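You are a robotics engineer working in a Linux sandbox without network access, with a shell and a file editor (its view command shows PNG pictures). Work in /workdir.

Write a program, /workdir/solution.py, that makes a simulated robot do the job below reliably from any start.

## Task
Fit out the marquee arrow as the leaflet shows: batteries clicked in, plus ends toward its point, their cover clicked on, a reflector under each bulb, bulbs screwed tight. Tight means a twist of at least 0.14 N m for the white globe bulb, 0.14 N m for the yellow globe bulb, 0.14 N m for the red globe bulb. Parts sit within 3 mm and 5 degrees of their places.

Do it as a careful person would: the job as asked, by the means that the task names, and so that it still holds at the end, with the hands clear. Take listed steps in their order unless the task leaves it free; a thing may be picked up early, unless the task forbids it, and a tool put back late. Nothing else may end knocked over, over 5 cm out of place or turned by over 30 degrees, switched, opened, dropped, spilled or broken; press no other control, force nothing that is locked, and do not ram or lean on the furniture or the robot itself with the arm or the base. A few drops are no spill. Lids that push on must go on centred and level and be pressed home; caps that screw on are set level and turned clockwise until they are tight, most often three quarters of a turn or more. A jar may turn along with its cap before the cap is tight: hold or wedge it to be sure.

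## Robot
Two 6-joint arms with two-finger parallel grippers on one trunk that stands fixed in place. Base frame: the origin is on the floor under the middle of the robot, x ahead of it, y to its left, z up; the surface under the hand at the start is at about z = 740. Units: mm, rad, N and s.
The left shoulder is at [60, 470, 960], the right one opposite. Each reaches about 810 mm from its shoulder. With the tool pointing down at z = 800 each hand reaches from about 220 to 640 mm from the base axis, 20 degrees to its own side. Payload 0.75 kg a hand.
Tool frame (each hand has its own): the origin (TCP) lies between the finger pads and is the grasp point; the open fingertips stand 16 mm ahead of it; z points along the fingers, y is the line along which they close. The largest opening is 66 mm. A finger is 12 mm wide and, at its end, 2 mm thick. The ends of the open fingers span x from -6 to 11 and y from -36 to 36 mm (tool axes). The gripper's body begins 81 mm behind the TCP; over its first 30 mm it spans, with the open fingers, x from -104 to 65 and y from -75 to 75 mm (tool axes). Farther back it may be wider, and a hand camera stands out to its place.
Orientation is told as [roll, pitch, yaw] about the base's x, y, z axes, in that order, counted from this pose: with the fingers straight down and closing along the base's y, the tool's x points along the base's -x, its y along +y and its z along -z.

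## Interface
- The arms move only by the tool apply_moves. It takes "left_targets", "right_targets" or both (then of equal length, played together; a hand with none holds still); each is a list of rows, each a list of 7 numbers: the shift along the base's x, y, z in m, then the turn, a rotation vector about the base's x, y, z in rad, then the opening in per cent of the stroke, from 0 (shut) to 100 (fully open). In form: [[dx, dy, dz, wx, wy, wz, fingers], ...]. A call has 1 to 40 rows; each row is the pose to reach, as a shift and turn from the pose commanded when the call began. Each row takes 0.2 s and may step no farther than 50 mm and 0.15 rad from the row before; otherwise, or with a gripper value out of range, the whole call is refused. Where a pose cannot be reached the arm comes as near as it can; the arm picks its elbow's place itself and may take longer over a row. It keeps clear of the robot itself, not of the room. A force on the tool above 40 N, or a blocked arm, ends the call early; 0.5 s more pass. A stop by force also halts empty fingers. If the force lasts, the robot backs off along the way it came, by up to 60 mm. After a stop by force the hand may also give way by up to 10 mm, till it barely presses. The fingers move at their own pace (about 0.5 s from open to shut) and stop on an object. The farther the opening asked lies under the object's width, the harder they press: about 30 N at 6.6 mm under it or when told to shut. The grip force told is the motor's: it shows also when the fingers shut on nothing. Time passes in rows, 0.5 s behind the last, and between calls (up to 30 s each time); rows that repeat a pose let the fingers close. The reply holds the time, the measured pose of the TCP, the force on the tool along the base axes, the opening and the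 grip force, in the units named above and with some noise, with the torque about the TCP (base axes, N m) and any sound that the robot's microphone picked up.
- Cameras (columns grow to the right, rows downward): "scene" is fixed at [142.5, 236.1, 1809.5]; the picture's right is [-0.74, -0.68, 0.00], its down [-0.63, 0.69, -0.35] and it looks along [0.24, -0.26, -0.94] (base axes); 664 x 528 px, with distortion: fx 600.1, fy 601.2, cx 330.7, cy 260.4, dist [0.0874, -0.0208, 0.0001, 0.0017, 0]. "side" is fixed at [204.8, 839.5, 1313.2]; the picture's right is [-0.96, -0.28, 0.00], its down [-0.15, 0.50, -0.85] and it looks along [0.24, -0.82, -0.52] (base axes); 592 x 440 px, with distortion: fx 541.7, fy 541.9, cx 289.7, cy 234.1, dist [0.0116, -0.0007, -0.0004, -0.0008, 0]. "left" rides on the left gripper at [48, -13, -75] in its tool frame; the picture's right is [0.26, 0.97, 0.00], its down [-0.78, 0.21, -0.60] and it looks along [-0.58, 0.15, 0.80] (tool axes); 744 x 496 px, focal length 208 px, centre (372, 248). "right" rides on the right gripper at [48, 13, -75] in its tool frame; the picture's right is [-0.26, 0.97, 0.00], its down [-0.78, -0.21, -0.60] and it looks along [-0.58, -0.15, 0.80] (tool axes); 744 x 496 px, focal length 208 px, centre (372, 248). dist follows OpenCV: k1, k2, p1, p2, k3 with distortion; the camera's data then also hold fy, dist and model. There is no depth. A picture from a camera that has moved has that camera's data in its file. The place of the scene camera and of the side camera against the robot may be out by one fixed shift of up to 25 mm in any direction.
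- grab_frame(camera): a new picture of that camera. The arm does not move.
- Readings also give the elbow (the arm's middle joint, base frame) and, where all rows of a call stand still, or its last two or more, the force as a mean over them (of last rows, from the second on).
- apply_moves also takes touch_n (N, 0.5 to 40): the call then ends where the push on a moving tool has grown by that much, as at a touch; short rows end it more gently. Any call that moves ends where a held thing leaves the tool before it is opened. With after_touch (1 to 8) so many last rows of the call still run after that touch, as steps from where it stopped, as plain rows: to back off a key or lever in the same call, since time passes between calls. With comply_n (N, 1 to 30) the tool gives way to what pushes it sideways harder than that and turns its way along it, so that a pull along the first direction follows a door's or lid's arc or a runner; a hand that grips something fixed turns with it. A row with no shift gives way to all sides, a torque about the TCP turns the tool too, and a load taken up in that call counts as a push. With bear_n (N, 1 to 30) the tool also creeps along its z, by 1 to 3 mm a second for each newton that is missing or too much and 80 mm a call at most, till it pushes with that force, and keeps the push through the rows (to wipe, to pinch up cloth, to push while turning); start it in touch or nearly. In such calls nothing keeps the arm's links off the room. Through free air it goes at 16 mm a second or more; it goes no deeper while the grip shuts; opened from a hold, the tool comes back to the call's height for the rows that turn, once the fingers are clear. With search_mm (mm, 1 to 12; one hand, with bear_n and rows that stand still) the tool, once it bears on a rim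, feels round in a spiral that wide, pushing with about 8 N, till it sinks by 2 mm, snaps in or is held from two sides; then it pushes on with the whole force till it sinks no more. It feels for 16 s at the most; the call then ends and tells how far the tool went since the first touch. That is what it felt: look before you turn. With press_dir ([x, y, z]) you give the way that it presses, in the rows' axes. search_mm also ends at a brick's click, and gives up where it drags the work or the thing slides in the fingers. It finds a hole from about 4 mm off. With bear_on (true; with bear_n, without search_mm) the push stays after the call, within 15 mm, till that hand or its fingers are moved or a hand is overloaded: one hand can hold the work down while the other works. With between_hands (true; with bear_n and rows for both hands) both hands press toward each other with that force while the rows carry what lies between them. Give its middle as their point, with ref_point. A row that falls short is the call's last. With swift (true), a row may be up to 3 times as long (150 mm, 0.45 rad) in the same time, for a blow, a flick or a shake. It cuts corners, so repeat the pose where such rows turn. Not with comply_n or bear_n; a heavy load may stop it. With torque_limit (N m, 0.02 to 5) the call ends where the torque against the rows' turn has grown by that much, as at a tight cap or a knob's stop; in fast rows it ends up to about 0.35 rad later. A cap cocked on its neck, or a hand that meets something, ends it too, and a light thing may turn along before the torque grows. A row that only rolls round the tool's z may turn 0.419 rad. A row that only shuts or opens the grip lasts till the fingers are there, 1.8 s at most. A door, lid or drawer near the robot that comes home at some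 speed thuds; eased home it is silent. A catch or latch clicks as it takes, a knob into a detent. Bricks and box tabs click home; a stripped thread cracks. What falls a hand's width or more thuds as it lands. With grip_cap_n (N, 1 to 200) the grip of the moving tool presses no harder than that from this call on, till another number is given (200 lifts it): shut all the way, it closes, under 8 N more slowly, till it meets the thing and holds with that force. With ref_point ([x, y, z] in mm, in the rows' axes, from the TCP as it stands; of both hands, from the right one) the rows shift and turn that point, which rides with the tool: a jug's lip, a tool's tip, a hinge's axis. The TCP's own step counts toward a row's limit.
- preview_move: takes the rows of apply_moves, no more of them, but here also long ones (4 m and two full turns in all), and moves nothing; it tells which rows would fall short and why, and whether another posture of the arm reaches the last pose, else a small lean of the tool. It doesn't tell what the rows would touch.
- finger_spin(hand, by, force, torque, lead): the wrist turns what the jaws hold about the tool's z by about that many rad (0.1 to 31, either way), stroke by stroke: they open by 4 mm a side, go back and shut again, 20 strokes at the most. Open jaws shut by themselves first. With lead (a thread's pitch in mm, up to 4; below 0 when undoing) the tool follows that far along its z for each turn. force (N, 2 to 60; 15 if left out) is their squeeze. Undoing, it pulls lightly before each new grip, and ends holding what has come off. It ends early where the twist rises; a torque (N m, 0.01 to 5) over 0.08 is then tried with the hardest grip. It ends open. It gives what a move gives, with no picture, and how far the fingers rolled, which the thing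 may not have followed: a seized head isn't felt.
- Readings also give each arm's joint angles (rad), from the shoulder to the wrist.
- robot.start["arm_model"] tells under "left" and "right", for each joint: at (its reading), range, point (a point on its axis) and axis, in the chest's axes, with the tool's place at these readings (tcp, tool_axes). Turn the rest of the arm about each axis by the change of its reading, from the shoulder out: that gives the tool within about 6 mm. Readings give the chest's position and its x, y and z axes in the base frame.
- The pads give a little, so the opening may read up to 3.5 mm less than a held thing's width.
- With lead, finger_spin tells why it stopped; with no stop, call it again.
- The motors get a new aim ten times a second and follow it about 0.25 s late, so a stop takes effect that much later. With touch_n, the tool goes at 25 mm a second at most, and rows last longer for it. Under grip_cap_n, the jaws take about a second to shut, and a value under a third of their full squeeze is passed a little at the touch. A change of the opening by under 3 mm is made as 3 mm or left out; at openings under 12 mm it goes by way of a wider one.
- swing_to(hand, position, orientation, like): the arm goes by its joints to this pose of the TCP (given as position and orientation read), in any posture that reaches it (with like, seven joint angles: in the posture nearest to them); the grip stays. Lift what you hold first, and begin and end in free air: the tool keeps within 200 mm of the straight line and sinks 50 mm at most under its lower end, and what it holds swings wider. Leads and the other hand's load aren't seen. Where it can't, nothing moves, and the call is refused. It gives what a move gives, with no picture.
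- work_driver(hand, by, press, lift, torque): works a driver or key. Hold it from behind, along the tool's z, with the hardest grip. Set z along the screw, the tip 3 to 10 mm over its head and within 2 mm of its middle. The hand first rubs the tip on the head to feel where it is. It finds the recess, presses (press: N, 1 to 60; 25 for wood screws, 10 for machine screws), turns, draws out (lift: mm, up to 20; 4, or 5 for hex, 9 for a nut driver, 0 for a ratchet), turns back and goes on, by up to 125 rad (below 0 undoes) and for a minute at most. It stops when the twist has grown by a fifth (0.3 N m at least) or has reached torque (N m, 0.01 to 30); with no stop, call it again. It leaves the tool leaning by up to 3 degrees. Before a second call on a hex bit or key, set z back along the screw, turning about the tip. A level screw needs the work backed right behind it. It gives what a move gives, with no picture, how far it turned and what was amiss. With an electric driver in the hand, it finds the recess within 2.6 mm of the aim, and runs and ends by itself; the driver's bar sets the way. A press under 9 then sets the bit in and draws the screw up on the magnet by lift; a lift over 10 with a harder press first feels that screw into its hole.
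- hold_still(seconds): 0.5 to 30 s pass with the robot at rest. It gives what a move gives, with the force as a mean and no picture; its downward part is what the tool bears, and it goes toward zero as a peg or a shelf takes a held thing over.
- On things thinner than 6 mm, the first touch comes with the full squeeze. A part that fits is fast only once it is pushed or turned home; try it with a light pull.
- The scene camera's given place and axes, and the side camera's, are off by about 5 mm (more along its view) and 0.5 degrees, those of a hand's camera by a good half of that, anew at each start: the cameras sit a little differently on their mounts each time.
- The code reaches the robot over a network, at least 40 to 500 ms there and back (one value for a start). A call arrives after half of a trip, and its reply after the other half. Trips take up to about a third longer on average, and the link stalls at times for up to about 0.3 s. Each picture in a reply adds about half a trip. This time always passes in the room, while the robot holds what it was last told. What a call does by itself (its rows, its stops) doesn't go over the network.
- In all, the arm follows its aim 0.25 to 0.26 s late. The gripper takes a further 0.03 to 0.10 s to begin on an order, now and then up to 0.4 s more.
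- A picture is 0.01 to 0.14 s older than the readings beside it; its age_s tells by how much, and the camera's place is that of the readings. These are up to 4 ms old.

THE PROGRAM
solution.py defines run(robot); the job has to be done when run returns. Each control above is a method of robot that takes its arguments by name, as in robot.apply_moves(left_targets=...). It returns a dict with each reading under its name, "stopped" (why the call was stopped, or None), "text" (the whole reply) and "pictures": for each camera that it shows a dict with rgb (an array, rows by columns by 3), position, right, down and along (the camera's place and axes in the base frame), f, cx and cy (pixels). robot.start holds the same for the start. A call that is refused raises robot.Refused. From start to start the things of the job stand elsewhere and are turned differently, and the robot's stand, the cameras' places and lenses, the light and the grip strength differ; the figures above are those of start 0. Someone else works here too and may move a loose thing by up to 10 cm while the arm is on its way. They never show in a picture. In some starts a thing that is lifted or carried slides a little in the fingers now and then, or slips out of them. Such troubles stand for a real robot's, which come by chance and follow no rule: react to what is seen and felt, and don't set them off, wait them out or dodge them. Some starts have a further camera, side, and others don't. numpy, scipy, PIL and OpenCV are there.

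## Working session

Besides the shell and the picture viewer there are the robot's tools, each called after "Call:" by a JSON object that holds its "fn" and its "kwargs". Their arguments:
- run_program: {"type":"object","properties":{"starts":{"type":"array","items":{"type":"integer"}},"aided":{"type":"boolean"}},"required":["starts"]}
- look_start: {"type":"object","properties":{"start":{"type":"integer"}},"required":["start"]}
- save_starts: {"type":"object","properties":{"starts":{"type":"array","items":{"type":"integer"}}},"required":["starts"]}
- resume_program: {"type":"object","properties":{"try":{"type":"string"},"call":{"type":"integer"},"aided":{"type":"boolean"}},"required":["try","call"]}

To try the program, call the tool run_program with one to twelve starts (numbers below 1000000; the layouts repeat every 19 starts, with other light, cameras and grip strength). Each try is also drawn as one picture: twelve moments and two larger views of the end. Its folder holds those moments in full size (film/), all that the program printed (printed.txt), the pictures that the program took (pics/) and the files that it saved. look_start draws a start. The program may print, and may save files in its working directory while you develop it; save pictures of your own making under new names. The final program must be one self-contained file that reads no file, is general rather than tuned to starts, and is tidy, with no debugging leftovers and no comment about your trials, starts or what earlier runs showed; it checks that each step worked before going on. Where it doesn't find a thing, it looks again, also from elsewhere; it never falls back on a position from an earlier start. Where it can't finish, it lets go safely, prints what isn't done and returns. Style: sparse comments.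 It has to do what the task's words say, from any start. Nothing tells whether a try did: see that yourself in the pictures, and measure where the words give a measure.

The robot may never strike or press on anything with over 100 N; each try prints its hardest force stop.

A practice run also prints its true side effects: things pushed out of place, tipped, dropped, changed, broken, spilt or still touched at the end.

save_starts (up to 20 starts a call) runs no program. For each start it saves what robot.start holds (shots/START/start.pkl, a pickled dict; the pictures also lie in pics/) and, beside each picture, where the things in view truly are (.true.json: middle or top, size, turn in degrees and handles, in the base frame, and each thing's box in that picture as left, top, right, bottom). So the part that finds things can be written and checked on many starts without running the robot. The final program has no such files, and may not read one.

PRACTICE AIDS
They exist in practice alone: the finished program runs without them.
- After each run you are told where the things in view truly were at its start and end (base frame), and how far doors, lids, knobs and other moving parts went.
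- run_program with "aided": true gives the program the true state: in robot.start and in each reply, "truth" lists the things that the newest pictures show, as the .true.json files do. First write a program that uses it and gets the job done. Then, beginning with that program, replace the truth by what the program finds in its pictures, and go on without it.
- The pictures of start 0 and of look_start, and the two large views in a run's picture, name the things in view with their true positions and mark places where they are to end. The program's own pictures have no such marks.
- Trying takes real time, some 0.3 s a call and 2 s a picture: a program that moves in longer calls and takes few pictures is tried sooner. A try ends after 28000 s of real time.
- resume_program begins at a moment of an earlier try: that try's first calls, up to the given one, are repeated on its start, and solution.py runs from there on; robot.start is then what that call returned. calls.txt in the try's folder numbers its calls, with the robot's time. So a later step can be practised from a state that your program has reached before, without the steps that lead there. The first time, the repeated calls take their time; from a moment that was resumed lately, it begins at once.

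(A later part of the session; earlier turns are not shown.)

```bash
cd /workdir && ls && wc -l src/*.py && cat src/g_hand.py
```

```text
build.py
dev
pics
py
runs
shots
solution.py
src
start0
sub.py
tmp
trc
tt
   373 src/a_core.py
   280 src/b_see.py
    80 src/c_cal.py
   138 src/d_parts.py
   205 src/e_survey.py
   268 src/f_bench.py
   667 src/g_hand.py
   287 src/h_job.py
  2298 total


# ---------------------------------------------------------------- handling

# point: the part's point that lies on the pads, at pad. rest: the height of its origin on the ground.
# Heights over its seat: at rim a part that misses is caught; it is lowered toward aim; below through it has entered.
Kind = namedtuple('Kind', 'model point pad width squeeze rest rim aim through turns')
KINDS = {'battery': Kind(battery_model, vec(0, 0, 0), vec(3, 0, 12), 14, 200, 7, 14, 7, 14.5, [0]),
         'cover': Kind(cover_model, vec(0, 0, 15), vec(3, 0, 12), 10, 200, 0, 7, 4, 6.2, [0, math.pi]),
         'reflector': Kind(reflector_model, vec(0, 0, 16), vec(2.5, 0, 8), 48, 12, 0, 18.5, 13, 15.5, ROUND)}
KINDS.update(dict.fromkeys(BULBS, Kind(bulb_model, vec(0, 0, 0), vec(0, 0, 5), 40, 15, 18.5, 11.8, 7.9, 10.4, -ROUND)))
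LYING_TILT, MOST_SLANT, TURN_STEP, LIFT, FIRM_SQUEEZE = math.radians(69), 0.68, 0.14, 28, 21
NO_FORCE = np.zeros(3)
ORIENTATIONS = [pointing([0, 0, 0], yaw, lean).R @ rot([roll, 0, 0]) for yaw in np.radians(np.arange(0, 360, 15))
                for lean in (0, 0.15, -0.15, 0.3, -0.3, 0.45, -0.45, 0.58, -0.58, 0.68, -0.68, 0.8, -0.8, 0.92, -0.92) for roll in (0, 0.3, -0.3)]
TILTS = [rot(tilt * rot_z(way)[:, 0]) for tilt, count in ((0.16, 6), (0.38, 12), (0.6, 18)) for way in ROUND[::36 // count]]
WALL_GRIPS = [Pose(point - WALL / 2 * out + 9 * UP, R).shifted(R @ vec(-3, 0, -16) + 5 * abs(lean) * UP)
              for a, b, along, out in walls() for way in (1, -1) for lean in (0, 0.3, -0.3, 0.5, -0.5)
              for R in [pointing(a, heading(way * along), lean).R]
              for point in np.linspace(a + 20 * along, b - 20 * along, int(norm(b - a) / 14))]


def slant(tool):
    return angle(tool.R[:, 2], -UP)


def central(grip):
    """Whether a wall grip is near enough to the arrow's middle to take most of its weight."""
    return norm((grip.p - WEIGHT_CENTRE)[:2]) < 75


def placements(held, seat):
    """Tool poses for a held part in a seat, for each turn of it that fits."""
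    return [seat * Pose([0, 0, 0], rot_z(turn)) * held.pose.inv for turn in KINDS[held.kind].turns]


def best(options, complaint):
    """The thing of least cost among (cost, thing) pairs."""
    if not options:
        raise Trouble(complaint)
    return min(options, key=lambda option: option[0])[1]


class Hand(Arm):
    """An arm that handles the parts on a bench. What it holds has its pose in the tool frame."""

    bench = None

    def park(self):
        goal = pointing([270, 560 * self.side, 1000], 0.2 * self.side)
        if norm(self.tool.p - goal.p) > 40:
            self.travel(goal)

    def travel(self, goal, opening=None):
        """Goes up, across and down to a pose, no higher than it has to."""
        start, level = self.tool, TABLE

        def raised(pose):
            return pose.shifted(UP * max(0, level - pose.p[2]))

        if self.bench:
            points = gripper_points(round(max(self.width, opening or 0)))
            if self.held:
                points = np.vstack([points, self.held.surface])
            poses = [start] + [self.chain.pose(q) for q in self.line(self.q, goal, 12.0)]
            room = headroom(widened(self.bench.heights(), 10), poses, points)
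            level = max(pose.p[2] - gap for pose, gap in zip(poses, room)) + 8
        goals = [raised(start)] * int(level > start.p[2] + 2) + [raised(goal)] + [goal] * int(level > goal.p[2])
        self.move(*goals, opening=opening)

    def rate(self, poses, heights, opening):
        """For each pose a cost that grows as room gets scarce; infinite if it is blocked or out of reach."""
        costs = np.array([0.0 if self.reaches(pose, 3) else np.inf for pose in poses])
        usable = np.flatnonzero(costs == 0)
        if len(usable):
            for margin, cost in ((2, np.inf), (5, 0.5), (9, 0.15)):
                room = headroom(widened(heights, margin), [poses[k] for k in usable], gripper_points(round(opening)))
                costs[usable[room < 0]] += cost
        for k in usable:
            costs[k] += 0.02 * abs(self.chain.joints(poses[k])[5]) + 0.01 * max(0, self.chain.span(poses[k]) - 570)
        return costs

    def see_arrow(self, view):
        """Corrects the arrow's pose from a picture."""
        view = view.past(self.held) if self.held else view
        bench, model, spread = self.bench, arrow_model(self.bench.filled), [6, 6, 1, 0.003, 0.003, 0.04]
        fit = Fit([view], model, bench.arrow, spread, (10, 6, 4, 3, 2))
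        if fit.score < 0.66:
            P('arrow weak', fit.score, fit.count)  #D
            turned = [bench.arrow.turned(rot_z(turn), self.tool.p) for turn in np.linspace(-0.5, 0.5, 41)]
            guesses = reddest(view, [pose.shifted(shift) for pose in turned for shift in disc(18, 3)])
            fits = [Fit([view], model, guess, spread, (12, 8, 5, 3, 2)) for guess in guesses]
            fit = max([fit] + fits, key=lambda fit: fit.count)
        P('arrow', fit.pose.minus(bench.arrow) * [1, 1, 1, 1e3, 1e3, 1e3], fit.score, fit.count)  #D
        if fit.score < 0.5 or fit.count < 30:
            raise Trouble('the arrow is not where it was')
        bench.arrow = flat(*state_of(fit.pose), ARROW_FOOT)
        return fit.pose

    def holds(self, name):
        return -6.5 < self.width - KINDS[name].width < 2

    def see_held(self, view):
        """Corrects the held part's pose in the hand."""
        held, kind = self.held, KINDS[self.held.kind]
        if not self.holds(held.kind):
            raise Trouble(f'the {held.kind} is not between the fingers')
        point = held.pose(kind.point)
        turns = (0,) if held.kind in BULBS else (0, 0.12, -0.12, 0.25, -0.25, 0.4, -0.4)
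        guesses = [held.pose.turned(rot_y(turn), point).shifted([0, -point[1], 0]) for turn in turns]
        views, spread = [view.within(self.tool)], [2, 0.5, 2, 0.04, 0.08, 0.04]
        fit = Fit(views, kind.model, guesses[0], spread, (5, 3, 2, 2))
        fit = clearer(fit, locate(views, kind.model, guesses, disc(8)[:, [0, 2, 1]], spread))
        if held.kind in BULBS and axis_scores(views, fit.pose.p, fit.pose.R.T[2:])[0] < -3:
            axis = AXES[np.argmax(axis_scores(views, fit.pose.p) + 4 * AXES @ fit.pose.R[:, 2])]
            fit = Fit(views, kind.model, Pose(fit.pose.p, turn_onto(UP, axis)), spread, (5, 3, 2, 2))
        P('held', fit.pose.p, fit.pose.R[:, 2], 'moved', fit.pose.minus(held.pose) * [1, 1, 1, 1e3, 1e3, 1e3], fit.score, fit.count)  #D
        if fit.score < 0.4:
            raise Trouble(f'the {held.kind} is not seen in the hand')
        held.pose = fit.pose
        if held.kind == 'battery':
            held.pose = Pose(fit.pose.p, framed(fit.pose.R[:, 2], UP))

    # Taking a part

    def inspect(self, part):
        """Finds a loose part's exact pose from above it."""
        kind, pose, views = KINDS[part.kind], part.pose, [self.look()]
        guesses = [pose.nudged(vec(0, 0, rise, 0, 0, turn)) for rise in (0, 5, -5, 11, 17)
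                   for turn in ((0,) if part.kind == 'reflector' else (0, 0.09, -0.09, 0.18, -0.18))]
        fit = locate(views, kind.model, guesses, disc(12), [4, 4, 3, 0.03, 0.03, 0.08])
        if fit.score < 0.88:
            guesses = [pose.turned(tilt, pose(kind.point)).shifted(rise * UP) for tilt in TILTS for rise in (0, 7, 14, 21)]
            fit = clearer(fit, locate(views, kind.model, guesses, disc(12), [4, 4, 4, 0.1, 0.1, 0.2]))
        P('inspect', part.kind, fit.pose.p, fit.pose.R[:, 2], 'from', fit.pose.p - pose.p, fit.score, fit.count, tb(part.kind, pose.p))  #D
        if fit.score < 0.58 or fit.count < 15:
            raise Missing(part)
        part.pose = fit.pose
        if part.kind == 'battery':
            part.pose = Pose(fit.pose.p, framed(fit.pose.R[:, 2], -UP))

    def inspect_bulb(self, part):
        """Finds a bulb's globe and, from several sides unless it stands in the rack, its axis."""
        bench, views, centre, axis = self.bench, [], part.pose.p, np.zeros(3)
        ray = (centre - part.eye) / (centre - part.eye)[2]
        guesses = [Pose(centre + ray * (z - centre[2])) for z in TABLE + np.arange(18, 64, 6)]
        for _ in range(4):
            poses = [Pose(centre + 62 * UP - 5 * R[:, 2], R) for R in ORIENTATIONS]
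            eyes = np.array([pose(self.mount.p) for pose in poses])
            costs = self.rate(poses, bench.heights(), STROKE) + [slant(pose) ** 2 for pose in poses]
            costs += 3 * np.maximum(0, unit(eyes - centre) @ axis - 0.2)
            if views:
                costs -= np.min([np.linalg.norm(eyes - view.pose.p, axis=1) for view in views], 0) / 70
            self.travel(best([option for option in zip(costs, poses) if option[0] < 9], 'a bulb is out of reach'), STROKE)
            view = self.look()
            fit = locate([view], globe_model, guesses, disc(6 if views else 12), [4, 4, 4, 0.01, 0.01, 0.01])
            P('globe', fit.pose.p, 'from', fit.pose.p - centre, fit.score, fit.count, tb(part.kind, centre))  #D
            if fit.score < 0.55 or fit.count < 12:
                raise Missing(part)
            centre = centre if views else fit.pose.p
            view.pose = view.pose.shifted(centre - fit.pose.p)
            views.append(view)
            part.pose, ground = Pose(centre), bench.ground_at(centre)
            guesses = [Pose(centre + z * UP) for z in (0, 3, -3)]
            if bench.racked(centre):
                return
            scores = axis_scores(views, centre)
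            axis, score = AXES[np.argmax(scores)], scores.max()
            P('axis', axis, math.degrees(angle(axis, UP)), score)  #D
            if views[1:] and (score > 5 * len(views) + 2 or (score > 9 and len(views) == 4)):
                guess = Pose(centre, turn_onto(UP, axis))
                part.pose = Fit(views, bulb_model, guess, [1, 1, 1, 0.08, 0.08, 0.08], (3, 2, 2)).pose
                return
            axis = axis * (score > 6)
        if centre[2] - ground < 28:
            raise Trouble('the base of a bulb is not seen')

    def grasps(self, part, depth=1.0):
        """Costs and tool poses for gripping a loose part, with the fingertips reaching that share of their usual depth."""
        kind, axes = KINDS[part.kind], part.pose.R
        if part.kind in BULBS:
            turns = [R for R in ORIENTATIONS if abs(R[:, 1] @ axes[:, 2]) < 0.72]
        else:
            level = axes @ LYING.R.T if part.kind == 'battery' else axes
            turns = [level @ pointing(UP, yaw, lean).R for lean in (0, 0.15, -0.15, 0.3, -0.3, 0.45, -0.45)
                     for yaw in (ROUND[::2] if part.kind == 'reflector' else (0, math.pi))]
        pad = vec(*kind.pad[:2], FINGERTIP - depth * (FINGERTIP - kind.pad[2]))
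        poses = [Pose(part.pose(kind.point) - R @ pad, R) for R in turns]
        costs = self.rate(poses, self.bench.heights(part), kind.width + 12)
        costs += [4 * max(0, abs(R[:, 1] @ axes[:, 2]) - 0.35) for R in turns]
        return [(cost + slant(pose) ** 2, pose) for cost, pose in zip(costs, poses) if cost < np.inf]

    def grasp_aside(self, part):
        """The best grasp for laying a part down elsewhere; a bulb that has its base up is to come down on its side."""
        options = [(cost + 3 * (1 - depth), tool) for depth in (1, 0.7, 0.4) for cost, tool in self.grasps(part, depth)]
        if not options:
            raise Missing(part, 'cannot be gripped')
        if part.kind in BULBS:
            options = [(cost + 4 * max(0, angle(-part.pose.R[:, 2], tool.R[:, 2]) - 1.7), tool) for cost, tool in options]
        return best(options, None)

    def placings(self, held, seat, heights):
        """Costs and tool poses for a held part in a seat."""
        kind, poses = KINDS[held.kind], placements(held, seat)
        clear = UP * (kind.rim + 6) * (held.kind == 'battery')
        return self.rate([pose.shifted(clear) for pose in poses], heights, kind.width + 8), poses

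    def grasp_for(self, part, seat):
        """The best grasp from which a part can go straight into its seat, or None."""
        heights, options = self.bench.heights(part), []
        for cost, tool in self.grasps(part):
            held = Part(part.kind, tool.inv * part.pose)
            if part.kind in BULBS:
                base = -held.pose.R[:, 2]
                if angle(base, UP) > MOST_SLANT or abs(base[1]) > 0.4 or (base[0] < 0.1 and angle(part.pose.R[:, 2], UP) > 0.1):
                    continue
                cost += 1.5 * angle(base, UP) ** 2 + 0.5 * abs(base[1])
            options.append((cost, tool, held))
        found, holds = [], set()
        for cost, tool, held in sorted(options, key=lambda option: option[0]):
            if found and cost > min(total for total, _ in found):
                break
            hold = tuple((held.pose.R[:, 2] * 12).round())
            if hold in holds:
                continue
            holds.add(hold)
            if part.kind in BULBS:
                extra = 0 if len(self.stroke(held, seat, heights)) > 5 else np.inf
            else:
                extra = self.placings(held, seat, heights)[0].min()
            found += [(cost + extra, tool)] * bool(extra < np.inf)
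        return best(found, None) if found else None

    def take(self, part, k):
        """Picks a part up; tells whether it is held so that it can go into seat k."""
        kind, seat = KINDS[part.kind], self.bench.arrow * self.bench.seat(part.kind, k)
        opening, self.clicked = kind.width + 14, False
        if part.kind in BULBS:
            self.inspect_bulb(part)
        else:
            self.travel(self.grasp_aside(part).shifted(40 * UP), STROKE)
            self.inspect(part)
        if any(part.near(self.bench.arrow * self.bench.seat(name, n), 8) for name, n in self.bench.fitted
               if name == part.kind or {name, part.kind} <= set(BULBS)):
            raise Missing(part, 'that was seen is fitted already')
        if part.kind != 'cover' and part.near(seat, 6) and (part.kind in BULBS or angle(part.pose.R[:, 2], seat.R[:, 2]) < 0.1):
            self.bench.begun = part.kind, k
            raise Trouble(f'the {part.kind} is in its seat already')
        direct = self.grasp_for(part, seat)
        tool = direct or self.grasp_aside(part)
        P('grasp', tool.p, 'slant', slant(tool), 'axis in hand', tool.R.T @ part.pose.R[:, 2], bool(direct))  #D
        self.travel(tool.shifted(40 * UP), opening)
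        self.move(tool.shifted(8 * UP))
        fit = Fit([self.look()], kind.model, part.pose, [3, 3, 2, 0.02, 0.02, 0.02], (6, 4, 3, 2))
        P('near', fit.pose.p - part.pose.p, fit.score, fit.count)  #D
        if fit.score < 0.45:
            raise Missing(part)
        tool, part.pose = tool.shifted(fit.pose.p - part.pose.p), fit.pose
< truncated lines 283-406 >
...    near, hold = tool is not None, self.held.pose.R[:, 2]
            if near:
                self.move(tool.shifted((kind.rim + 3) * UP), pace=15.0)
            else:
                tool = self.placing(self.bench.arrow * local)
                self.travel(tool.shifted((kind.rim + 14) * UP))
            view = self.look()
            self.see_held(view)
            seat = Pose(self.see_arrow(view)(local.p), self.bench.arrow.R @ local.R)
            tool = min(placements(self.held, seat), key=lambda pose: norm(pose.minus(tool)[3:]))
            if angle(hold, self.held.pose.R[:, 2]) > 0.12 or not self.reaches(tool, -5):
                self.move(self.tool.shifted(12 * UP))
                tool = None
            elif near:
                return seat, tool
        raise Awkward(f'the {self.held.kind} keeps sliding in the fingers')

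    def entries(self, k):
        """Lowers the held part at seat k, again and again round the aim; yields whenever it gets past the rim."""
        kind, tool = KINDS[self.held.kind], None
        for n in range(21):
            beside = rot_z(2.4 * n)[:, 0] * 0.55 * math.sqrt(max(0, n - 2))
            if n % 3 == 0 or not tool:
                seat, tool = self.approach(k, tool)
            else:
                self.move(tool.shifted(beside + (kind.rim + 2) * UP), pace=12.0)
            self.settle(tool.shifted(beside + (kind.rim + 2) * UP), 0.6, 3)
            self.move(tool.shifted(beside + kind.aim * UP), pace=4.0, force=NO_FORCE)
            P('peck', n, self.bench.arrow.R.T @ (self.tool(self.held.pose.p) - seat.p), self.force)  #D
            if self.over(seat) < kind.through:
                yield seat, tool.shifted(beside)
                self.move(self.tool.shifted((kind.rim + 10) * UP))
                tool = None
        raise Awkward(f'the {self.held.kind} does not go in')

    def over(self, seat):
        """The held part's height over its seat."""
        return (self.tool(self.held.pose.p) - seat.p)[2]

    def press(self, tool, most):
        """Presses down at a pose's place, harder and harder; tells whether the part has clicked home."""
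        for force in range(4, most + 1, 4):
            if not self.clicked:
                self.bear(self.chain.joints(Pose([*tool.p[:2], self.tool.p[2]], tool.R)), -force * UP)
                P('press', force, self.tool.p - tool.p, self.force, self.clicked)  #D
        self.relax()
        return self.clicked

    def click_on(self, k):
        for _, tool in self.entries(k):
            if self.press(tool, 32):
                return self.let_go(6)

    def lay_in(self, k):
        """Lays the held battery level in its slot; a pinch is too weak to press it home for certain."""
        for seat, tool in self.entries(k):
            for _ in range(4):
                if self.press(tool, 8):
                    return self.let_go(5)
                self.see_held(self.look())
                rise = (self.tool.R @ self.held.pose.R)[2, 2]
                P('lying', rise, self.over(seat), self.bench.arrow.R.T @ (self.tool(self.held.pose.p) - seat.p))  #D
                if abs(rise) < 0.07 and self.over(seat) < 8.8:
                    self.bench.begun = 'battery', k
                    return self.let_go(5)
                # An end that is caught on the slot's wall tips up; the nub at the plus end is caught lower down.
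                tool = tool.shifted(seat.R[:, 2] * (1.2 if rise < -0.035 else -1.2))
                eased = Pose([*tool.p[:2], self.tool.p[2] + 2.5], tool.R)
                for _ in range(2):
                    self.move(eased, pace=6.0, force=NO_FORCE)
                self.move(eased.shifted(-4 * UP), pace=4.0, force=NO_FORCE)

    def hover(self, name, k, opening):
        """Goes to just over the part in a seat, turning the hand as little as it can."""
        above = Part(name, (self.bench.arrow * self.bench.seat(name, k)).shifted(24 * UP))
        options = [(cost + norm(pose.minus(self.tool)[3:]), pose) for cost, pose in self.grasps(above)]
        tool = best(options, f'the seat of the {name} is out of reach')
        self.travel(tool, opening)
        return tool

    def push_home(self, name, k):
        """Presses a battery that lies in its slot down with the fingertips until it clicks."""
        bench, kind = self.bench, KINDS[name]
        tool = self.hover(name, k, kind.width + 10)
        seat = self.see_arrow(self.look()) * bench.seat(name, k)
        self.grip(4)
        tool = tool.shifted(seat.p + kind.rest * UP - tool([kind.pad[0], 0, FINGERTIP]))
        self.settle(tool.shifted(9 * UP), 1.0)
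        self.move(tool.shifted(4 * UP), pace=4.0, force=NO_FORCE)
        if not self.press(tool, 32) and (self.tool.p - tool.p)[2] > 1.2:
            bench.begun = None
            raise Trouble('the battery does not click in')

    def set_in(self, k):
        seat, _ = next(self.entries(k))
        for push in (0, 2, 4):
            if self.over(seat) > 2.5:
                self.move(self.tool.shifted((0.5 - self.over(seat)) * UP), pace=6.0, force=-push * UP)
                P('set', self.tool(self.held.pose.p) - seat.p, self.force)  #D
        if self.over(seat) > 4:
            raise Trouble('the reflector sticks on its socket')
        self.bench.begun = 'reflector', k
        self.let_go()

    def check_seat(self, name, k):
        """Makes sure, by one of some pictures, that a reflector or a bulb sits in its place."""
        bench, model = self.bench, globe_model if name in BULBS else seated_reflector_model
        if norm(self.tool.p - bench.arrow(bench.seat(name, k).p)) > 60:
            self.hover(name, k, STROKE)
        for rise, turn in ((30, 0), (10, 0.6), (10, 0.6)):
            self.move(Pose(self.tool.p + rise * UP, self.tool.R @ rot_z(-turn * np.sign(self.q[5]))))
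            view = self.look()
            seat = self.see_arrow(view) * bench.seat(name, k)
            fit = Fit([view], model, seat, [2, 2, 3, 0.06, 0.06, 0.06], (5, 3, 2, 2))
            P('seated', name, k, fit.pose.minus(seat) * [1, 1, 1, 1e3, 1e3, 1e3], fit.score, fit.count, tb(name, seat.p))  #D
            if fit.score > 0.42 and norm(fit.pose.p - seat.p) < 2.8 and angle(fit.pose.R[:, 2], UP) < 0.08:
                return
        bench.begun = bench.begun if name in BULBS else None
        raise Trouble(f'the {name} is not in its seat')

    # Screwing a bulb in

    def stroke(self, held, seat, heights):
        """The longest run of tool poses that turns a held bulb clockwise in its socket."""
        costs, poses = self.placings(held, seat, heights)
        runs = [[]]
        for cost, pose in zip(np.tile(costs, 2), poses * 2):
            if cost == np.inf:
                runs.append([])
            else:
                runs[-1].append(pose)
        return max(runs, key=len)[:len(poses) - 3]

    def helix(self, way, lead):
        """Joint rows that turn the held bulb about the upright as far as there is room, rising by lead each turn."""
        start, heights = self.tool, widened(self.bench.heights(), 2)
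        axis, rows = start(self.held.pose.p), [self.q]
        while len(rows) < 45:
            turned = TURN_STEP * len(rows)
            pose = start.turned(rot_z(way * turned), axis).shifted(UP * lead * turned / (2 * math.pi))
            q = self.chain.joints(pose)
            blocked = headroom(heights, [pose], gripper_points(KINDS[self.held.kind].width + 8))[0] < 0
            if blocked or not self.reaches(pose, -5) or np.abs(q - rows[-1]).max() > 0.5:
                break
            rows.append(q)
        return rows[1:]

    def turn(self, push):
        """One clockwise stroke from where the tool is; tells whether a rising twist ended it."""
        rows = self.helix(-1, -PITCH)
        if not rows:
            raise Trouble('there is no room to turn the bulb')
        before = self.q[5], self.tool(self.held.pose.p)  #D
        stopped = self.follow(rows, force=-push * UP, torque_limit=0.15)
        P('turn', len(rows) * TURN_STEP, self.q[5] - before[0], self.tool(self.held.pose.p) - before[1], self.force, self.torque, self.width)  #D
        if stopped and 'torque' not in stopped:
            raise Trouble(stopped)
        return bool(stopped)

    def regrip(self, name, k):
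        """Takes a bulb that stands in its socket from above, at a stroke's start; tells how high it stands."""
        bench, kind = self.bench, KINDS[name]
        run = self.stroke(Part(name, Pose(kind.pad, DOWNWARD)), bench.arrow * bench.seat(name, k), bench.heights())
        tool = best([(0, pose) for pose in run[:1]], 'the socket is out of reach').shifted(6 * UP)
        if slant(self.tool) > 0.04 or norm(self.tool.p - tool.p) > 9:
            self.move(self.tool.shifted(40 * UP))
            self.travel(tool.shifted(40 * UP), kind.width + 14)
            self.move(tool)
        else:
            self.follow([np.r_[self.q[:5], self.chain.joints(tool)[5]]])
        view = self.look()
        seat = self.see_arrow(view) * bench.seat(name, k)
        fit = locate([view], globe_model, [seat.shifted(z * UP) for z in range(0, 13, 2)], disc(2), [2, 2, 2, 0.01, 0.01, 0.01])
        P('regrip', fit.pose.p - seat.p, fit.score, fit.count, tb(name, seat.p))  #D
        if fit.score < 0.55:
            bench.begun = None
            raise Trouble('the bulb is not in its socket')
        centre = vec(*seat.p[:2], fit.pose.p[2])
        self.settle(tool.shifted(centre - tool(kind.pad)), 0.8, 3)
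        self.grip(0, kind.squeeze)
        self.held = Part(name, self.tool.inv * Pose(centre))
        return centre[2] - seat.p[2]

    def start_thread(self, k):
        next(self.entries(k))
        self.bench.begun = self.held.kind, k
        try:
            self.turn(3.5)
        finally:
            self.let_go(16)

    def screw_home(self, name, k):
        """Turns a bulb that stands in its socket, stroke by stroke, until it is down and tight."""
        idle = [0.1]
        for _ in range(12):
            height, start = self.regrip(name, k), self.q[5]
            try:
                resists = self.turn(3.0 if height > THREAD - 1 else 0.5) or self.torque[2] > 0.22
                height -= (self.q[5] - start) * PITCH / (2 * math.pi)
                if not resists:
                    idle.append(self.torque[2])
                elif height < 2 and self.tighten(np.median(idle)):
                    return
            finally:
                self.let_go(16)
        raise Trouble('the bulb does not get tight')

    def tighten(self, idle):
        """Twists on until the fingers slide or the torque is far over what the wrist needs by itself."""
        self.grip(0, FIRM_SQUEEZE)
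        twists = [self.torque[2] - idle]
        while twists[-1] < 0.29 and len(twists) < 12 and self.aim[5] < self.chain.limits[5, 1] - 0.03:
            self.send([self.aim + vec(0, 0, 0, 0, 0, 0.012)] * 2)
            twists.append(self.torque[2] - idle)
        P('tighten', np.array(twists), idle, self.q[5])  #D
        return np.mean(twists[-3:] if twists[-1] < 0.29 else twists[-1]) > 0.23

    # Sliding the arrow

    def pull(self, arrows):
        """The best grip on a wall for sliding the arrow through these poses: merit, grip and the poses it serves."""
        bench, points = self.bench, gripper_points(14)
        loads = [drag_load(before, after) for before, after in zip(arrows, arrows[1:])]
        grips = [grip for grip in WALL_GRIPS if self.reaches(arrows[0] * grip, 6)]
        if not grips:
            return 0, None, []
        costs = self.rate([arrows[0] * grip for grip in grips], bench.heights(walls=False), 14)
        around, options = widened(bench.heights(arrow=False), 4), [(0, None, [])]
        # Feet that are off the table catch on its edge unless their end of the arrow is raised.
        hanging = lifted(OUTLINE, 0)[bench.overhang(state_of(arrows[0])) > SAFE_OVERHANG + 15] - WEIGHT_CENTRE
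        for cost, grip in zip(costs, grips):
            tools, levers = [arrows[0] * grip], []
            for arrow, (force, moment) in zip(arrows[1:] if cost < np.inf else [], loads):
                lever = 0 if central(grip) else abs(moment - np.cross(grip.p, force)[2])
                tool = arrow * grip
                if (np.maximum(np.array(levers + [lever]) - 60, 0).sum() > 120 or not self.reaches(tool, 6)
                        or abs(self.chain.joints(tool)[5] - self.chain.joints(tools[-1])[5]) > 1):
                    break
                tools.append(tool)
                levers.append(lever)
            if levers:
                count = int(np.argmin(np.r_[headroom(around, tools[1:], points) > 0, False]))
                merit = count / (1 + np.mean(levers) / 200 + 0.3 * cost + 0.3 * slant(grip))
                catches = len(hanging) and not (central(grip) and hanging.mean(0) @ (grip.p - WEIGHT_CENTRE) > 0)
                options.append((merit / (1 + 9 * catches), grip, arrows[1:count + 1]))
        return max(options, key=lambda option: option[0])

    def raise_by(self, rise):
        """Lifts a load by about so many mm; tells the force that it takes."""
        start = self.tool
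        for weight in (6, 8, 9.5, 11):
            self.move(start.shifted(rise * UP), pace=6.0, force=weight * UP)
            P('raise', weight, (self.tool.p - start.p)[2], self.force)  #D
            if (self.tool.p - start.p)[2] > rise / 3:
                break
        return weight

    def slide(self, grip, arrows):
        """Pinches a wall and slides the arrow through the poses; near its middle, the wall is raised a little."""
        bench = self.bench
        self.travel((bench.arrow * grip).shifted(30 * UP), 30)
        self.see_arrow(self.look())
        tool = bench.arrow * grip
        self.move(tool.shifted(15 * UP), opening=14)
        self.move(tool, pace=12.0)
        self.settle(tool, 1.5)
        self.grip(0)
        P('pinch', self.width, self.tool.minus(tool)[:3], tb('arrow'))  #D
        if not 0.3 < self.width < 6:
            self.grip(14)
            raise Trouble('the fingers missed the wall')
        grip = bench.arrow.inv * self.tool
        try:
            rise, weight, drag = (7, self.raise_by(7), 1.2) if central(grip) else (0, -1.5, 3.5)
            rows = [self.chain.joints(arrow * grip.shifted(rise * UP), 3.0) for arrow in arrows]
            ways = [after.R @ drag_load(before, after)[0] for before, after in zip([bench.arrow] + arrows, arrows)]
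            stopped = self.follow(rows, force=drag * np.array(ways) + weight * UP)
            P('slid', weight, self.tool.minus(arrows[-1] * grip), self.force, self.torque, self.width)  #D
            bench.arrow = flat(*state_of(self.tool * grip.inv), ARROW_FOOT)
            if stopped:
                raise Trouble(stopped)
            if rise:
                self.move(bench.arrow * grip, pace=4.0, force=NO_FORCE)
        finally:
            self.let_go(12)
        self.move(self.tool.shifted(45 * UP))
```

```bash
cd /workdir && cat src/h_job.py
```

```text
# ----------------------------------------------------------------- the job

STEPS = ([('battery', k) for k in range(3)] + [('cover', 0)] + [('reflector', k) for k in range(5)]
         + [(BULBS[k], k) for k in range(4, -1, -1)])
# Views of the arrow for calibration: place on the arrow, height, yaw, lean and roll.
CALIBRATION_VIEWS = [(0, 0, 900, 0, 0.3, 0), (60, -30, 865, 0.9, 0.1, 0.15), (-70, 20, 855, -0.9, 0.15, -0.15),
                     (0, 40, 845, 0.3, 0.55, 0.2), (40, 0, 845, -0.5, 0.4, -0.3), (-30, -30, 835, 0, 0, 0)]
GREY_RING = np.vstack([segment(a + 22 * out, b + 22 * out, out, 12, None)[0] for a, b, _, out in walls()])


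class Job:
    def __init__(self, robot):
        self.robot, self.bench, self.scene_pose = robot, None, None
        self.steps, self.refuted = STEPS, []
        self.hands = [Hand(robot, name) for name in ('left', 'right')]

    @property
    def remaining(self):
        return [step for step in self.steps if not self.bench or step not in self.bench.fitted]

    def scene(self):
        view = View(self.robot.grab_frame(camera='scene')['pictures']['scene'])
        view.pose = self.scene_pose or view.pose
        return view

    def park(self, but=None):
        for hand in self.hands:
            if hand is not but:
                hand.park()

    # Getting to know the table

    def calibrate(self, hand, calibration):
        shoulder, good = hand.chain.base.p, 0
        for k, (u, v, z, yaw, lean, roll) in enumerate(CALIBRATION_VIEWS):
            point = lifted(calibration.arrow(calibration.x)([u, v, 0])[:2], z)
            out = unit((point - shoulder) * [1, 1, 0])
            tool = Pose(point, rot(out * roll) @ pointing(point, heading(out) + yaw, lean).R)
            while hand.chain.span(tool) > hand.SPAN - 5:
                tool = tool.shifted(-10 * out)
            hand.move(tool)
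            view = hand.look()
            if k < 3:
                calibration.add_fingers(view)
            good += calibration.add_arrow(view)
        hand.move(hand.tool.shifted(80 * UP))
        hand.park()
        P('calibrated', hand.name, good, len(calibration.fingers))  #D
        return good >= 4

    def set_up(self):
        self.park()
        for _ in range(4):
            before = find_arrow(self.scene())
            if not before:
                continue
            calibration = Calibration(self.hands, before.pose)
            if not all(self.calibrate(hand, calibration) for hand in self.hands):
                continue
            view = self.scene()
            after = find_arrow(view)
            if after and np.abs(view.project(after.pose(RIM)) - view.project(before.pose(RIM))).max() < 1.5:
                break
        else:
            raise Trouble('the arrow is not found')
        arrow = calibration.arrow(calibration.x)
        self.scene_pose = view.pose = arrow * after.pose.inv * view.pose
        survey = Survey(view, arrow(GREY_RING))
        trays = survey.trays()
        if not trays:
            raise Trouble('the trays are not found')
        self.bench = Bench(arrow, trays, survey.clutter())
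        for hand in self.hands:
            hand.bench = self.bench
        P('arrow', state_of(arrow), tb('arrow'))  #D
        self.list_parts(survey)

    def survey(self, view):
        bench = self.bench
        return Survey(view, lifted(GRID[(widened(bench.heights(), 10) == TABLE) & (bench.inside > -40)], TABLE))

    def sighted(self, survey, name):
        """Parts of a kind in a picture, set on the ground that lies under them."""
        bench, eye = self.bench, survey.view.pose.p
        for score, pose in survey.things(name, (bench.inside > -170) & (bench.ground <= RACK_TOP)):
            def on_ray(z):
                return pose.p + (pose.p - eye) * (z - pose.p[2]) / (pose.p - eye)[2]

            ground = bench.ground_at(pose.p)
            if name in BULBS:
                racked = bench.ground_at(on_ray(IN_RACK)) == RACK_TOP
                pose = Pose(on_ray(IN_RACK if racked else min(ground, RACK_TOP) + KINDS[name].rest))
            else:
                ground = ground if ground != TRAY_RIM else TRAY_FLOOR
                pose = Pose([*on_ray(ground + 9)[:2], ground + KINDS[name].rest], pose.R @ (LYING.R if name == 'battery' else np.eye(3)))
            model = globe_model if name in BULBS else KINDS[name].model
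            fit = locate([survey.view], model, [pose], disc(10, 2), [3, 3, 0.5, 0.01, 0.01, 0.08])
            misses = sum(part.kind == name and part.near(pose, 20) for part in self.refuted)
            yield Part(name, fit.pose if fit.score > 0.6 else pose, eye, 0.5 * score + 0.5 * fit.score - 0.15 * misses)

    def list_parts(self, survey, keep=False):
        """Notes the likeliest places of the parts that are still to be fitted."""
        bench = self.bench
        busy = bool(bench.begun) or any(hand.held for hand in self.hands)
        wanted = [name for name, _ in self.remaining[busy:]]
        seats = list(bench.filled) + [('cover', 0)] * ('battery' in wanted)
        seated = [Part(name, bench.arrow * bench.seat(name, k)) for name, k in seats]
        found = bench.loose * keep + [part for name in set(wanted) for part in self.sighted(survey, name)]
        bench.loose = []
        for part in sorted(found, key=lambda part: -part.score):
            alike = [other for other in seated if other.kind == part.kind or (other.kind, part.kind) == ('reflector', 'white')]
            if (not any(part.in_line(other.pose, 14) for other in alike) and not any(part.near(other.pose, 28) for other in bench.loose)
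                    and sum(other.kind == part.kind for other in bench.loose) < wanted.count(part.kind)):
                bench.loose.append(part)
                P('listed', part.kind, part.pose.p.round(), part.score, tb(part.kind, part.pose.p))  #D

    def look_again(self):
        """Finds the arrow, the trays and the loose parts anew in the scene camera's picture."""
        self.park()
        view = self.scene()
        fit = find_arrow(view, self.bench.filled, (8, 8, 0.3, 0.001, 0.001, 0.05))
        P('scene arrow', fit and (state_of(fit.pose), fit.score), 'had', state_of(self.bench.arrow), tb('arrow'))  #D
        if fit:
            self.bench.arrow = flat(*state_of(fit.pose), ARROW_FOOT)
        survey = self.survey(view)
        trays = survey.trays()
        if trays and all(norm(tray.p - self.bench.trays[name].p) < 150 for name, tray in trays.items()):
            P('trays', *[tray.minus(self.bench.trays[name])[[0, 1, 5]] for name, tray in trays.items()])  #D
            self.bench.set_trays(trays)
        self.list_parts(survey)

    def search(self, name):
        """A loose part of a kind; if none is known, it is looked for from the scene camera and the hands."""
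        bench = self.bench
        strips = [(hand, y * hand.side) for hand in self.hands[::-1 if name in BULBS else 1] for y in (330, 110, 550)]
        for look in [None, 'scene'] + strips:
            if look == 'scene':
                self.look_again()
            elif look:
                hand, y = look
                self.park(but=hand)
                hand.travel(pointing([430, y, 1030], -hand.side * math.pi / 2), None if hand.held else STROKE)
                self.list_parts(self.survey(hand.look()), keep=True)
            parts = [part for part in bench.loose if part.kind == name]
            likely = [(self.distance(self.hand_for(part), part) - 2000 * min(part.score, 0.75)
                       - 200 * (bench.ground_at(part.pose.p) == TABLE), part)
                      for part in parts if part.score > (0.48 if name == 'reflector' else 0.65)]
            if likely:
                return best(likely, None)
        return best([(-part.score, part) for part in parts], f'no {name} is found')

    # The work

    @staticmethod
    def distance(hand, part):
        return norm((part.pose.p - hand.chain.base.p)[:2])

    def hand_for(self, part):
        usual = self.hands[part.kind not in ('battery', 'reflector')]
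        return min(self.hands, key=lambda hand: (max(self.distance(hand, part), 700), hand is not usual))

    def need(self, name, k, hand=None):
        """Which hand has to reach which point of the arrow, and from how far it can."""
        hand = hand or self.hands[name not in ('battery', 'reflector')]
        return hand, self.bench.seat(name, k).p, 645 if name == 'reflector' else 574

    def next_slide(self, needs):
        """The hand, its grip and the arrow's poses for a good part of a way to where the arrow is needed."""
        bench, routes, options = self.bench, Routes(self.bench), []
        goals = [bench.serves(routes.states, *need) for need in needs] + [bench.at_home(routes.states, 20, 0.17)]
        for arrows in itertools.islice(routes.toward(goals), 10):
            hand, (_, grip, served) = max(((hand, hand.pull(arrows)) for hand in self.hands), key=lambda option: option[1][0])
            P('pull', hand.name, grip and (grip.p, slant(grip)), len(served), len(arrows) - 1)  #D
            options += [(-len(served), (hand, grip, served))] * bool(served)
            if len(served) > 3 or 0 < len(served) == len(arrows) - 1:
                return hand, grip, served
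        return best(options, 'the arrow cannot be slid into reach')

    def arranged(self, needs):
        """Whether the first need is met or, with none, whether the arrow is back in its place."""
        state = state_of(self.bench.arrow)
        return self.bench.serves(state, *needs[0][:2], needs[0][2] + 10) if needs else self.bench.at_home(state, 35, 0.35)

    def arrange(self, needs):
        """Slides the arrow to where it is needed, with a fresh look at the table before and after each slide."""
        for _ in range(12):
            self.look_again()
            if self.arranged(needs):
                return
            hand, grip, arrows = self.next_slide(needs)
            hand.slide(grip, arrows)
        raise Trouble('the arrow does not get where it is needed')

    def needs(self, hand=None):
        return [self.need(*self.remaining[0], hand)] + [self.need(*step) for step in self.remaining[1:]]

    def fetch(self, name, k):
        """The hand that holds a part for a seat, the right way round."""
        for _ in range(6):
            part = self.search(name)
            hand = self.hand_for(part)
            if not self.arranged(self.needs(hand)):
                self.arrange(self.needs(hand))
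                continue
            self.park(but=hand)
            if hand.take(part, k):
                return hand
            hand.put_down(self.bench.arrow * self.bench.seat(name, k))
        raise Trouble(f'the {name} cannot be taken the right way round')

    def fit(self):
        bench, (name, k) = self.bench, self.remaining[0]
        if bench.begun:
            hand = self.need(name, k)[0]
            if not self.arranged(self.needs()):
                self.arrange(self.needs())
            self.park(but=hand)
        else:
            hand = next((hand for hand in self.hands if hand.held), None) or self.fetch(name, k)
            {'battery': hand.lay_in, 'cover': hand.click_on, 'reflector': hand.set_in}.get(name, hand.start_thread)(k)
        if bench.begun and name == 'battery':
            if not hand.clicked:
                hand.push_home(name, k)
        elif bench.begun:
            if name in BULBS:
                hand.screw_home(name, k)
            hand.check_seat(name, k)
        bench.fitted.add((name, k))
        bench.begun, self.refuted = None, []
        for hand in self.hands:
            hand.clicked = False

    def recover(self, lay_down):
        """Gets the hands clear after a step went wrong, and looks at the table again."""
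        for hand in self.hands:
            if hand.held or hand.tool.p[2] < 900:
                hand.back_off()
            if hand.held and (lay_down or not hand.holds(hand.held.kind)):
                hand.put_down(self.bench.arrow * self.bench.seat(*self.remaining[0]))
        self.look_again()

    def insist(self, action, *arguments):
        last = None
        for attempt in range(9):
            try:
                if last:
                    self.recover(lay_down=isinstance(last, Awkward) or attempt % 2 == 0)
                return action(*arguments)
            except Trouble as trouble:
                print('Trying again:', trouble)
                P('TROUBLE', trouble)  #D
                checkpoint(self, 'trouble')  #D
                last = trouble
                if isinstance(trouble, Missing):
                    self.refuted.append(trouble.part)
                    if trouble.part.kind in BULBS and attempt > 1:
                        self.steps = sorted(self.steps, key=lambda step: step[0] == trouble.part.kind)
        raise last

    def work(self):
        if not self.bench:
            self.set_up()
        while self.remaining:
            checkpoint(self, self.remaining[0])  #D
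            self.insist(self.fit)
        checkpoint(self, 'home')  #D
        self.insist(self.arrange, [])

    def leave(self):
        for hand in self.hands:
            try:
                if hand.held:
                    hand.put_down()
                hand.park()
            except Trouble as trouble:
                print(f'The {hand.name} hand could not be cleared: {trouble}')


def run(robot):
    job = Job(robot)
    try:
        job.work()
    except Trouble as trouble:
        print(f'Not finished ({trouble}). Not done:', ', '.join(f'{name} {k + 1}' for name, k in job.remaining) or 'the arrow is not back in its place')
    job.leave()
```

```bash
cd /workdir && sed -n 225,355p src/g_hand.py
```

```text
                continue
            holds.add(hold)
            if part.kind in BULBS:
                extra = 0 if len(self.stroke(held, seat, heights)) > 5 else np.inf
            else:
                extra = self.placings(held, seat, heights)[0].min()
            found += [(cost + extra, tool)] * bool(extra < np.inf)
        return best(found, None) if found else None

    def take(self, part, k):
        """Picks a part up; tells whether it is held so that it can go into seat k."""
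        kind, seat = KINDS[part.kind], self.bench.arrow * self.bench.seat(part.kind, k)
        opening, self.clicked = kind.width + 14, False
        if part.kind in BULBS:
            self.inspect_bulb(part)
        else:
            self.travel(self.grasp_aside(part).shifted(40 * UP), STROKE)
            self.inspect(part)
        if any(part.near(self.bench.arrow * self.bench.seat(name, n), 8) for name, n in self.bench.fitted
               if name == part.kind or {name, part.kind} <= set(BULBS)):
            raise Missing(part, 'that was seen is fitted already')
        if part.kind != 'cover' and part.near(seat, 6) and (part.kind in BULBS or angle(part.pose.R[:, 2], seat.R[:, 2]) < 0.1):
            self.bench.begun = part.kind, k
            raise Trouble(f'the {part.kind} is in its seat already')
        direct = self.grasp_for(part, seat)
        tool = direct or self.grasp_aside(part)
        P('grasp', tool.p, 'slant', slant(tool), 'axis in hand', tool.R.T @ part.pose.R[:, 2], bool(direct))  #D
        self.travel(tool.shifted(40 * UP), opening)
        self.move(tool.shifted(8 * UP))
        fit = Fit([self.look()], kind.model, part.pose, [3, 3, 2, 0.02, 0.02, 0.02], (6, 4, 3, 2))
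        P('near', fit.pose.p - part.pose.p, fit.score, fit.count)  #D
        if fit.score < 0.45:
            raise Missing(part)
        tool, part.pose = tool.shifted(fit.pose.p - part.pose.p), fit.pose
        self.move(tool, pace=12.0)
        self.settle(tool, 1.3, 6)
        P('settled', self.tool.minus(tool)[:3])  #D
        self.grip(0, kind.squeeze)
        P('gripped', self.width, self.reply[self.name + '_grasp_force'], self.tool.minus(tool)[:3])  #D
        self.bench.loose.remove(part)
        if not self.holds(part.kind):
            self.grip(opening)
            raise Trouble(f'the fingers missed the {part.kind}')
        self.held = Part(part.kind, self.tool.inv * part.pose)
        if part.kind in BULBS and angle(part.pose.R[:, 2], UP) < 0.5 and not self.bench.racked(part.pose.p):
            self.work_loose()
        else:
            self.move(self.tool.shifted(LIFT * UP))
        self.see_held(self.look())
        return direct is not None

    def work_loose(self):
        """Twists a bulb to and fro as it rises: outside the rack it stands upright only if its base is wedged."""
        def tray_seen():
            return Fit([self.look()], tray_model(TRAYS['right']), self.bench.trays['right'], [3, 3, 0.5, 1e-3, 1e-3, 0.02]).score

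        start, before, turned = self.tool, tray_seen(), 0
        for way in (1, -1) * 8:
            rows = self.helix(way, 3.0) if turned < 20 else []
            turned += TURN_STEP * len(rows)
            stopped = rows and self.follow(rows, force=1.5 * UP)
            P('loosen', turned, self.tool.p, self.torque[2]) if rows else None  #D
            if stopped:
                raise Trouble(stopped)
        self.move(start.shifted(LIFT * UP))
        P('tray', before, tray_seen())  #D
        if before > 0.5 and tray_seen() < 0.4 * before:
            self.move(start, pace=12.0, force=NO_FORCE)
            self.let_go(14)
            raise Trouble('the tray comes up with the bulb')

    # Putting it in or down

    def let_go(self, wider=8):
        opening, self.held = min(self.width + wider, STROKE), None
        self.relax()
        for _ in range(3):
            self.grip(opening)
            if self.width > opening - 2:
                return
        raise Trouble('the fingers do not open')

    def back_off(self):
        """Rises a little; what does not come along is let go."""
        try:
            self.move(self.tool.shifted(30 * UP))
        except Trouble:
            self.let_go(20)
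            self.move(self.tool.shifted(30 * UP))
        if self.width < 4:
            self.held = None

    def layings(self):
        """Tool poses that lay the held part on free ground, the handiest first; and how it then lies."""
        bench, held, kind = self.bench, self.held, KINDS[self.held.kind]
        heights = bench.heights()
        free = (widened(heights, 44) + widened(-heights, 44) < 1) & (bench.inside > 40) & (heights < TRAY_FLOOR + 0.5)
        room = np.minimum(distances(heights >= TRAY_RIM + 1), 70)
        tolls = np.linalg.norm(GRID - self.tool.p[:2], axis=-1) - 60 * (heights - TABLE) - 12 * room + np.where(free, 0, np.inf)
        resting = LYING_TILT if held.kind in BULBS else math.pi / 2 * (held.kind == 'battery')
        surface, fingers = held.surface, gripper_points(kind.width + 12)
        turns = []
        for R in ORIENTATIONS:
            low = (surface @ R[2]).min()
            fall = max(0, low + 1.5 - (fingers @ R[2] - MARGIN * np.linalg.norm(fingers, axis=1)).min())
            turns.append((2 * abs(angle(R @ held.pose.R[:, 2], UP) - resting) + fall / 10, R, low - fall))
        least = min(turn[0] for turn in turns)
        turns = [turn for turn in turns if turn[0] < least + 0.4]
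        while tolls.min() < np.inf:
            spot = GRID[np.unravel_index(np.argmin(tolls), tolls.shape)]
            tolls[np.linalg.norm(GRID - spot, axis=-1) < 50] = np.inf
            poses = [Pose([*(spot - R[:2] @ held.pose.p), bench.ground_at(spot) - low], R) for _, R, low in turns]
            costs = self.rate(poses, heights, kind.width + 12) + [turn[0] + slant(pose) ** 2 for turn, pose in zip(turns, poses)]
            ways = set()
            for k in np.argsort(costs)[:np.isfinite(costs).sum()]:
                pose = poses[k] * held.pose
                way = heading(pose.R[:, 2]) * (resting > 0)
                if round(way / 0.5) not in ways:
                    ways.add(round(way / 0.5))
                    pose = Pose(pose.p, rot_z(way) @ rot_y(resting)) if held.kind in BULBS else pose
                    yield poses[k], Part(held.kind, pose, pose.p + UP)

    def put_down(self, seat=None):
        """Lays the held part down, if it can so that it can be taken for its seat even should it roll a little."""
        options = []
        for tool, part in itertools.islice(self.layings(), 40 if seat else 1):
            base, good = part.pose([0, 0, -BULB_LENGTH]), 0
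            for roll in (0, 0.2, -0.2) if seat else ():
                if not self.grasp_for(Part(part.kind, part.pose.turned(rot_z(roll), base)), seat):
                    break
                good += 1
```

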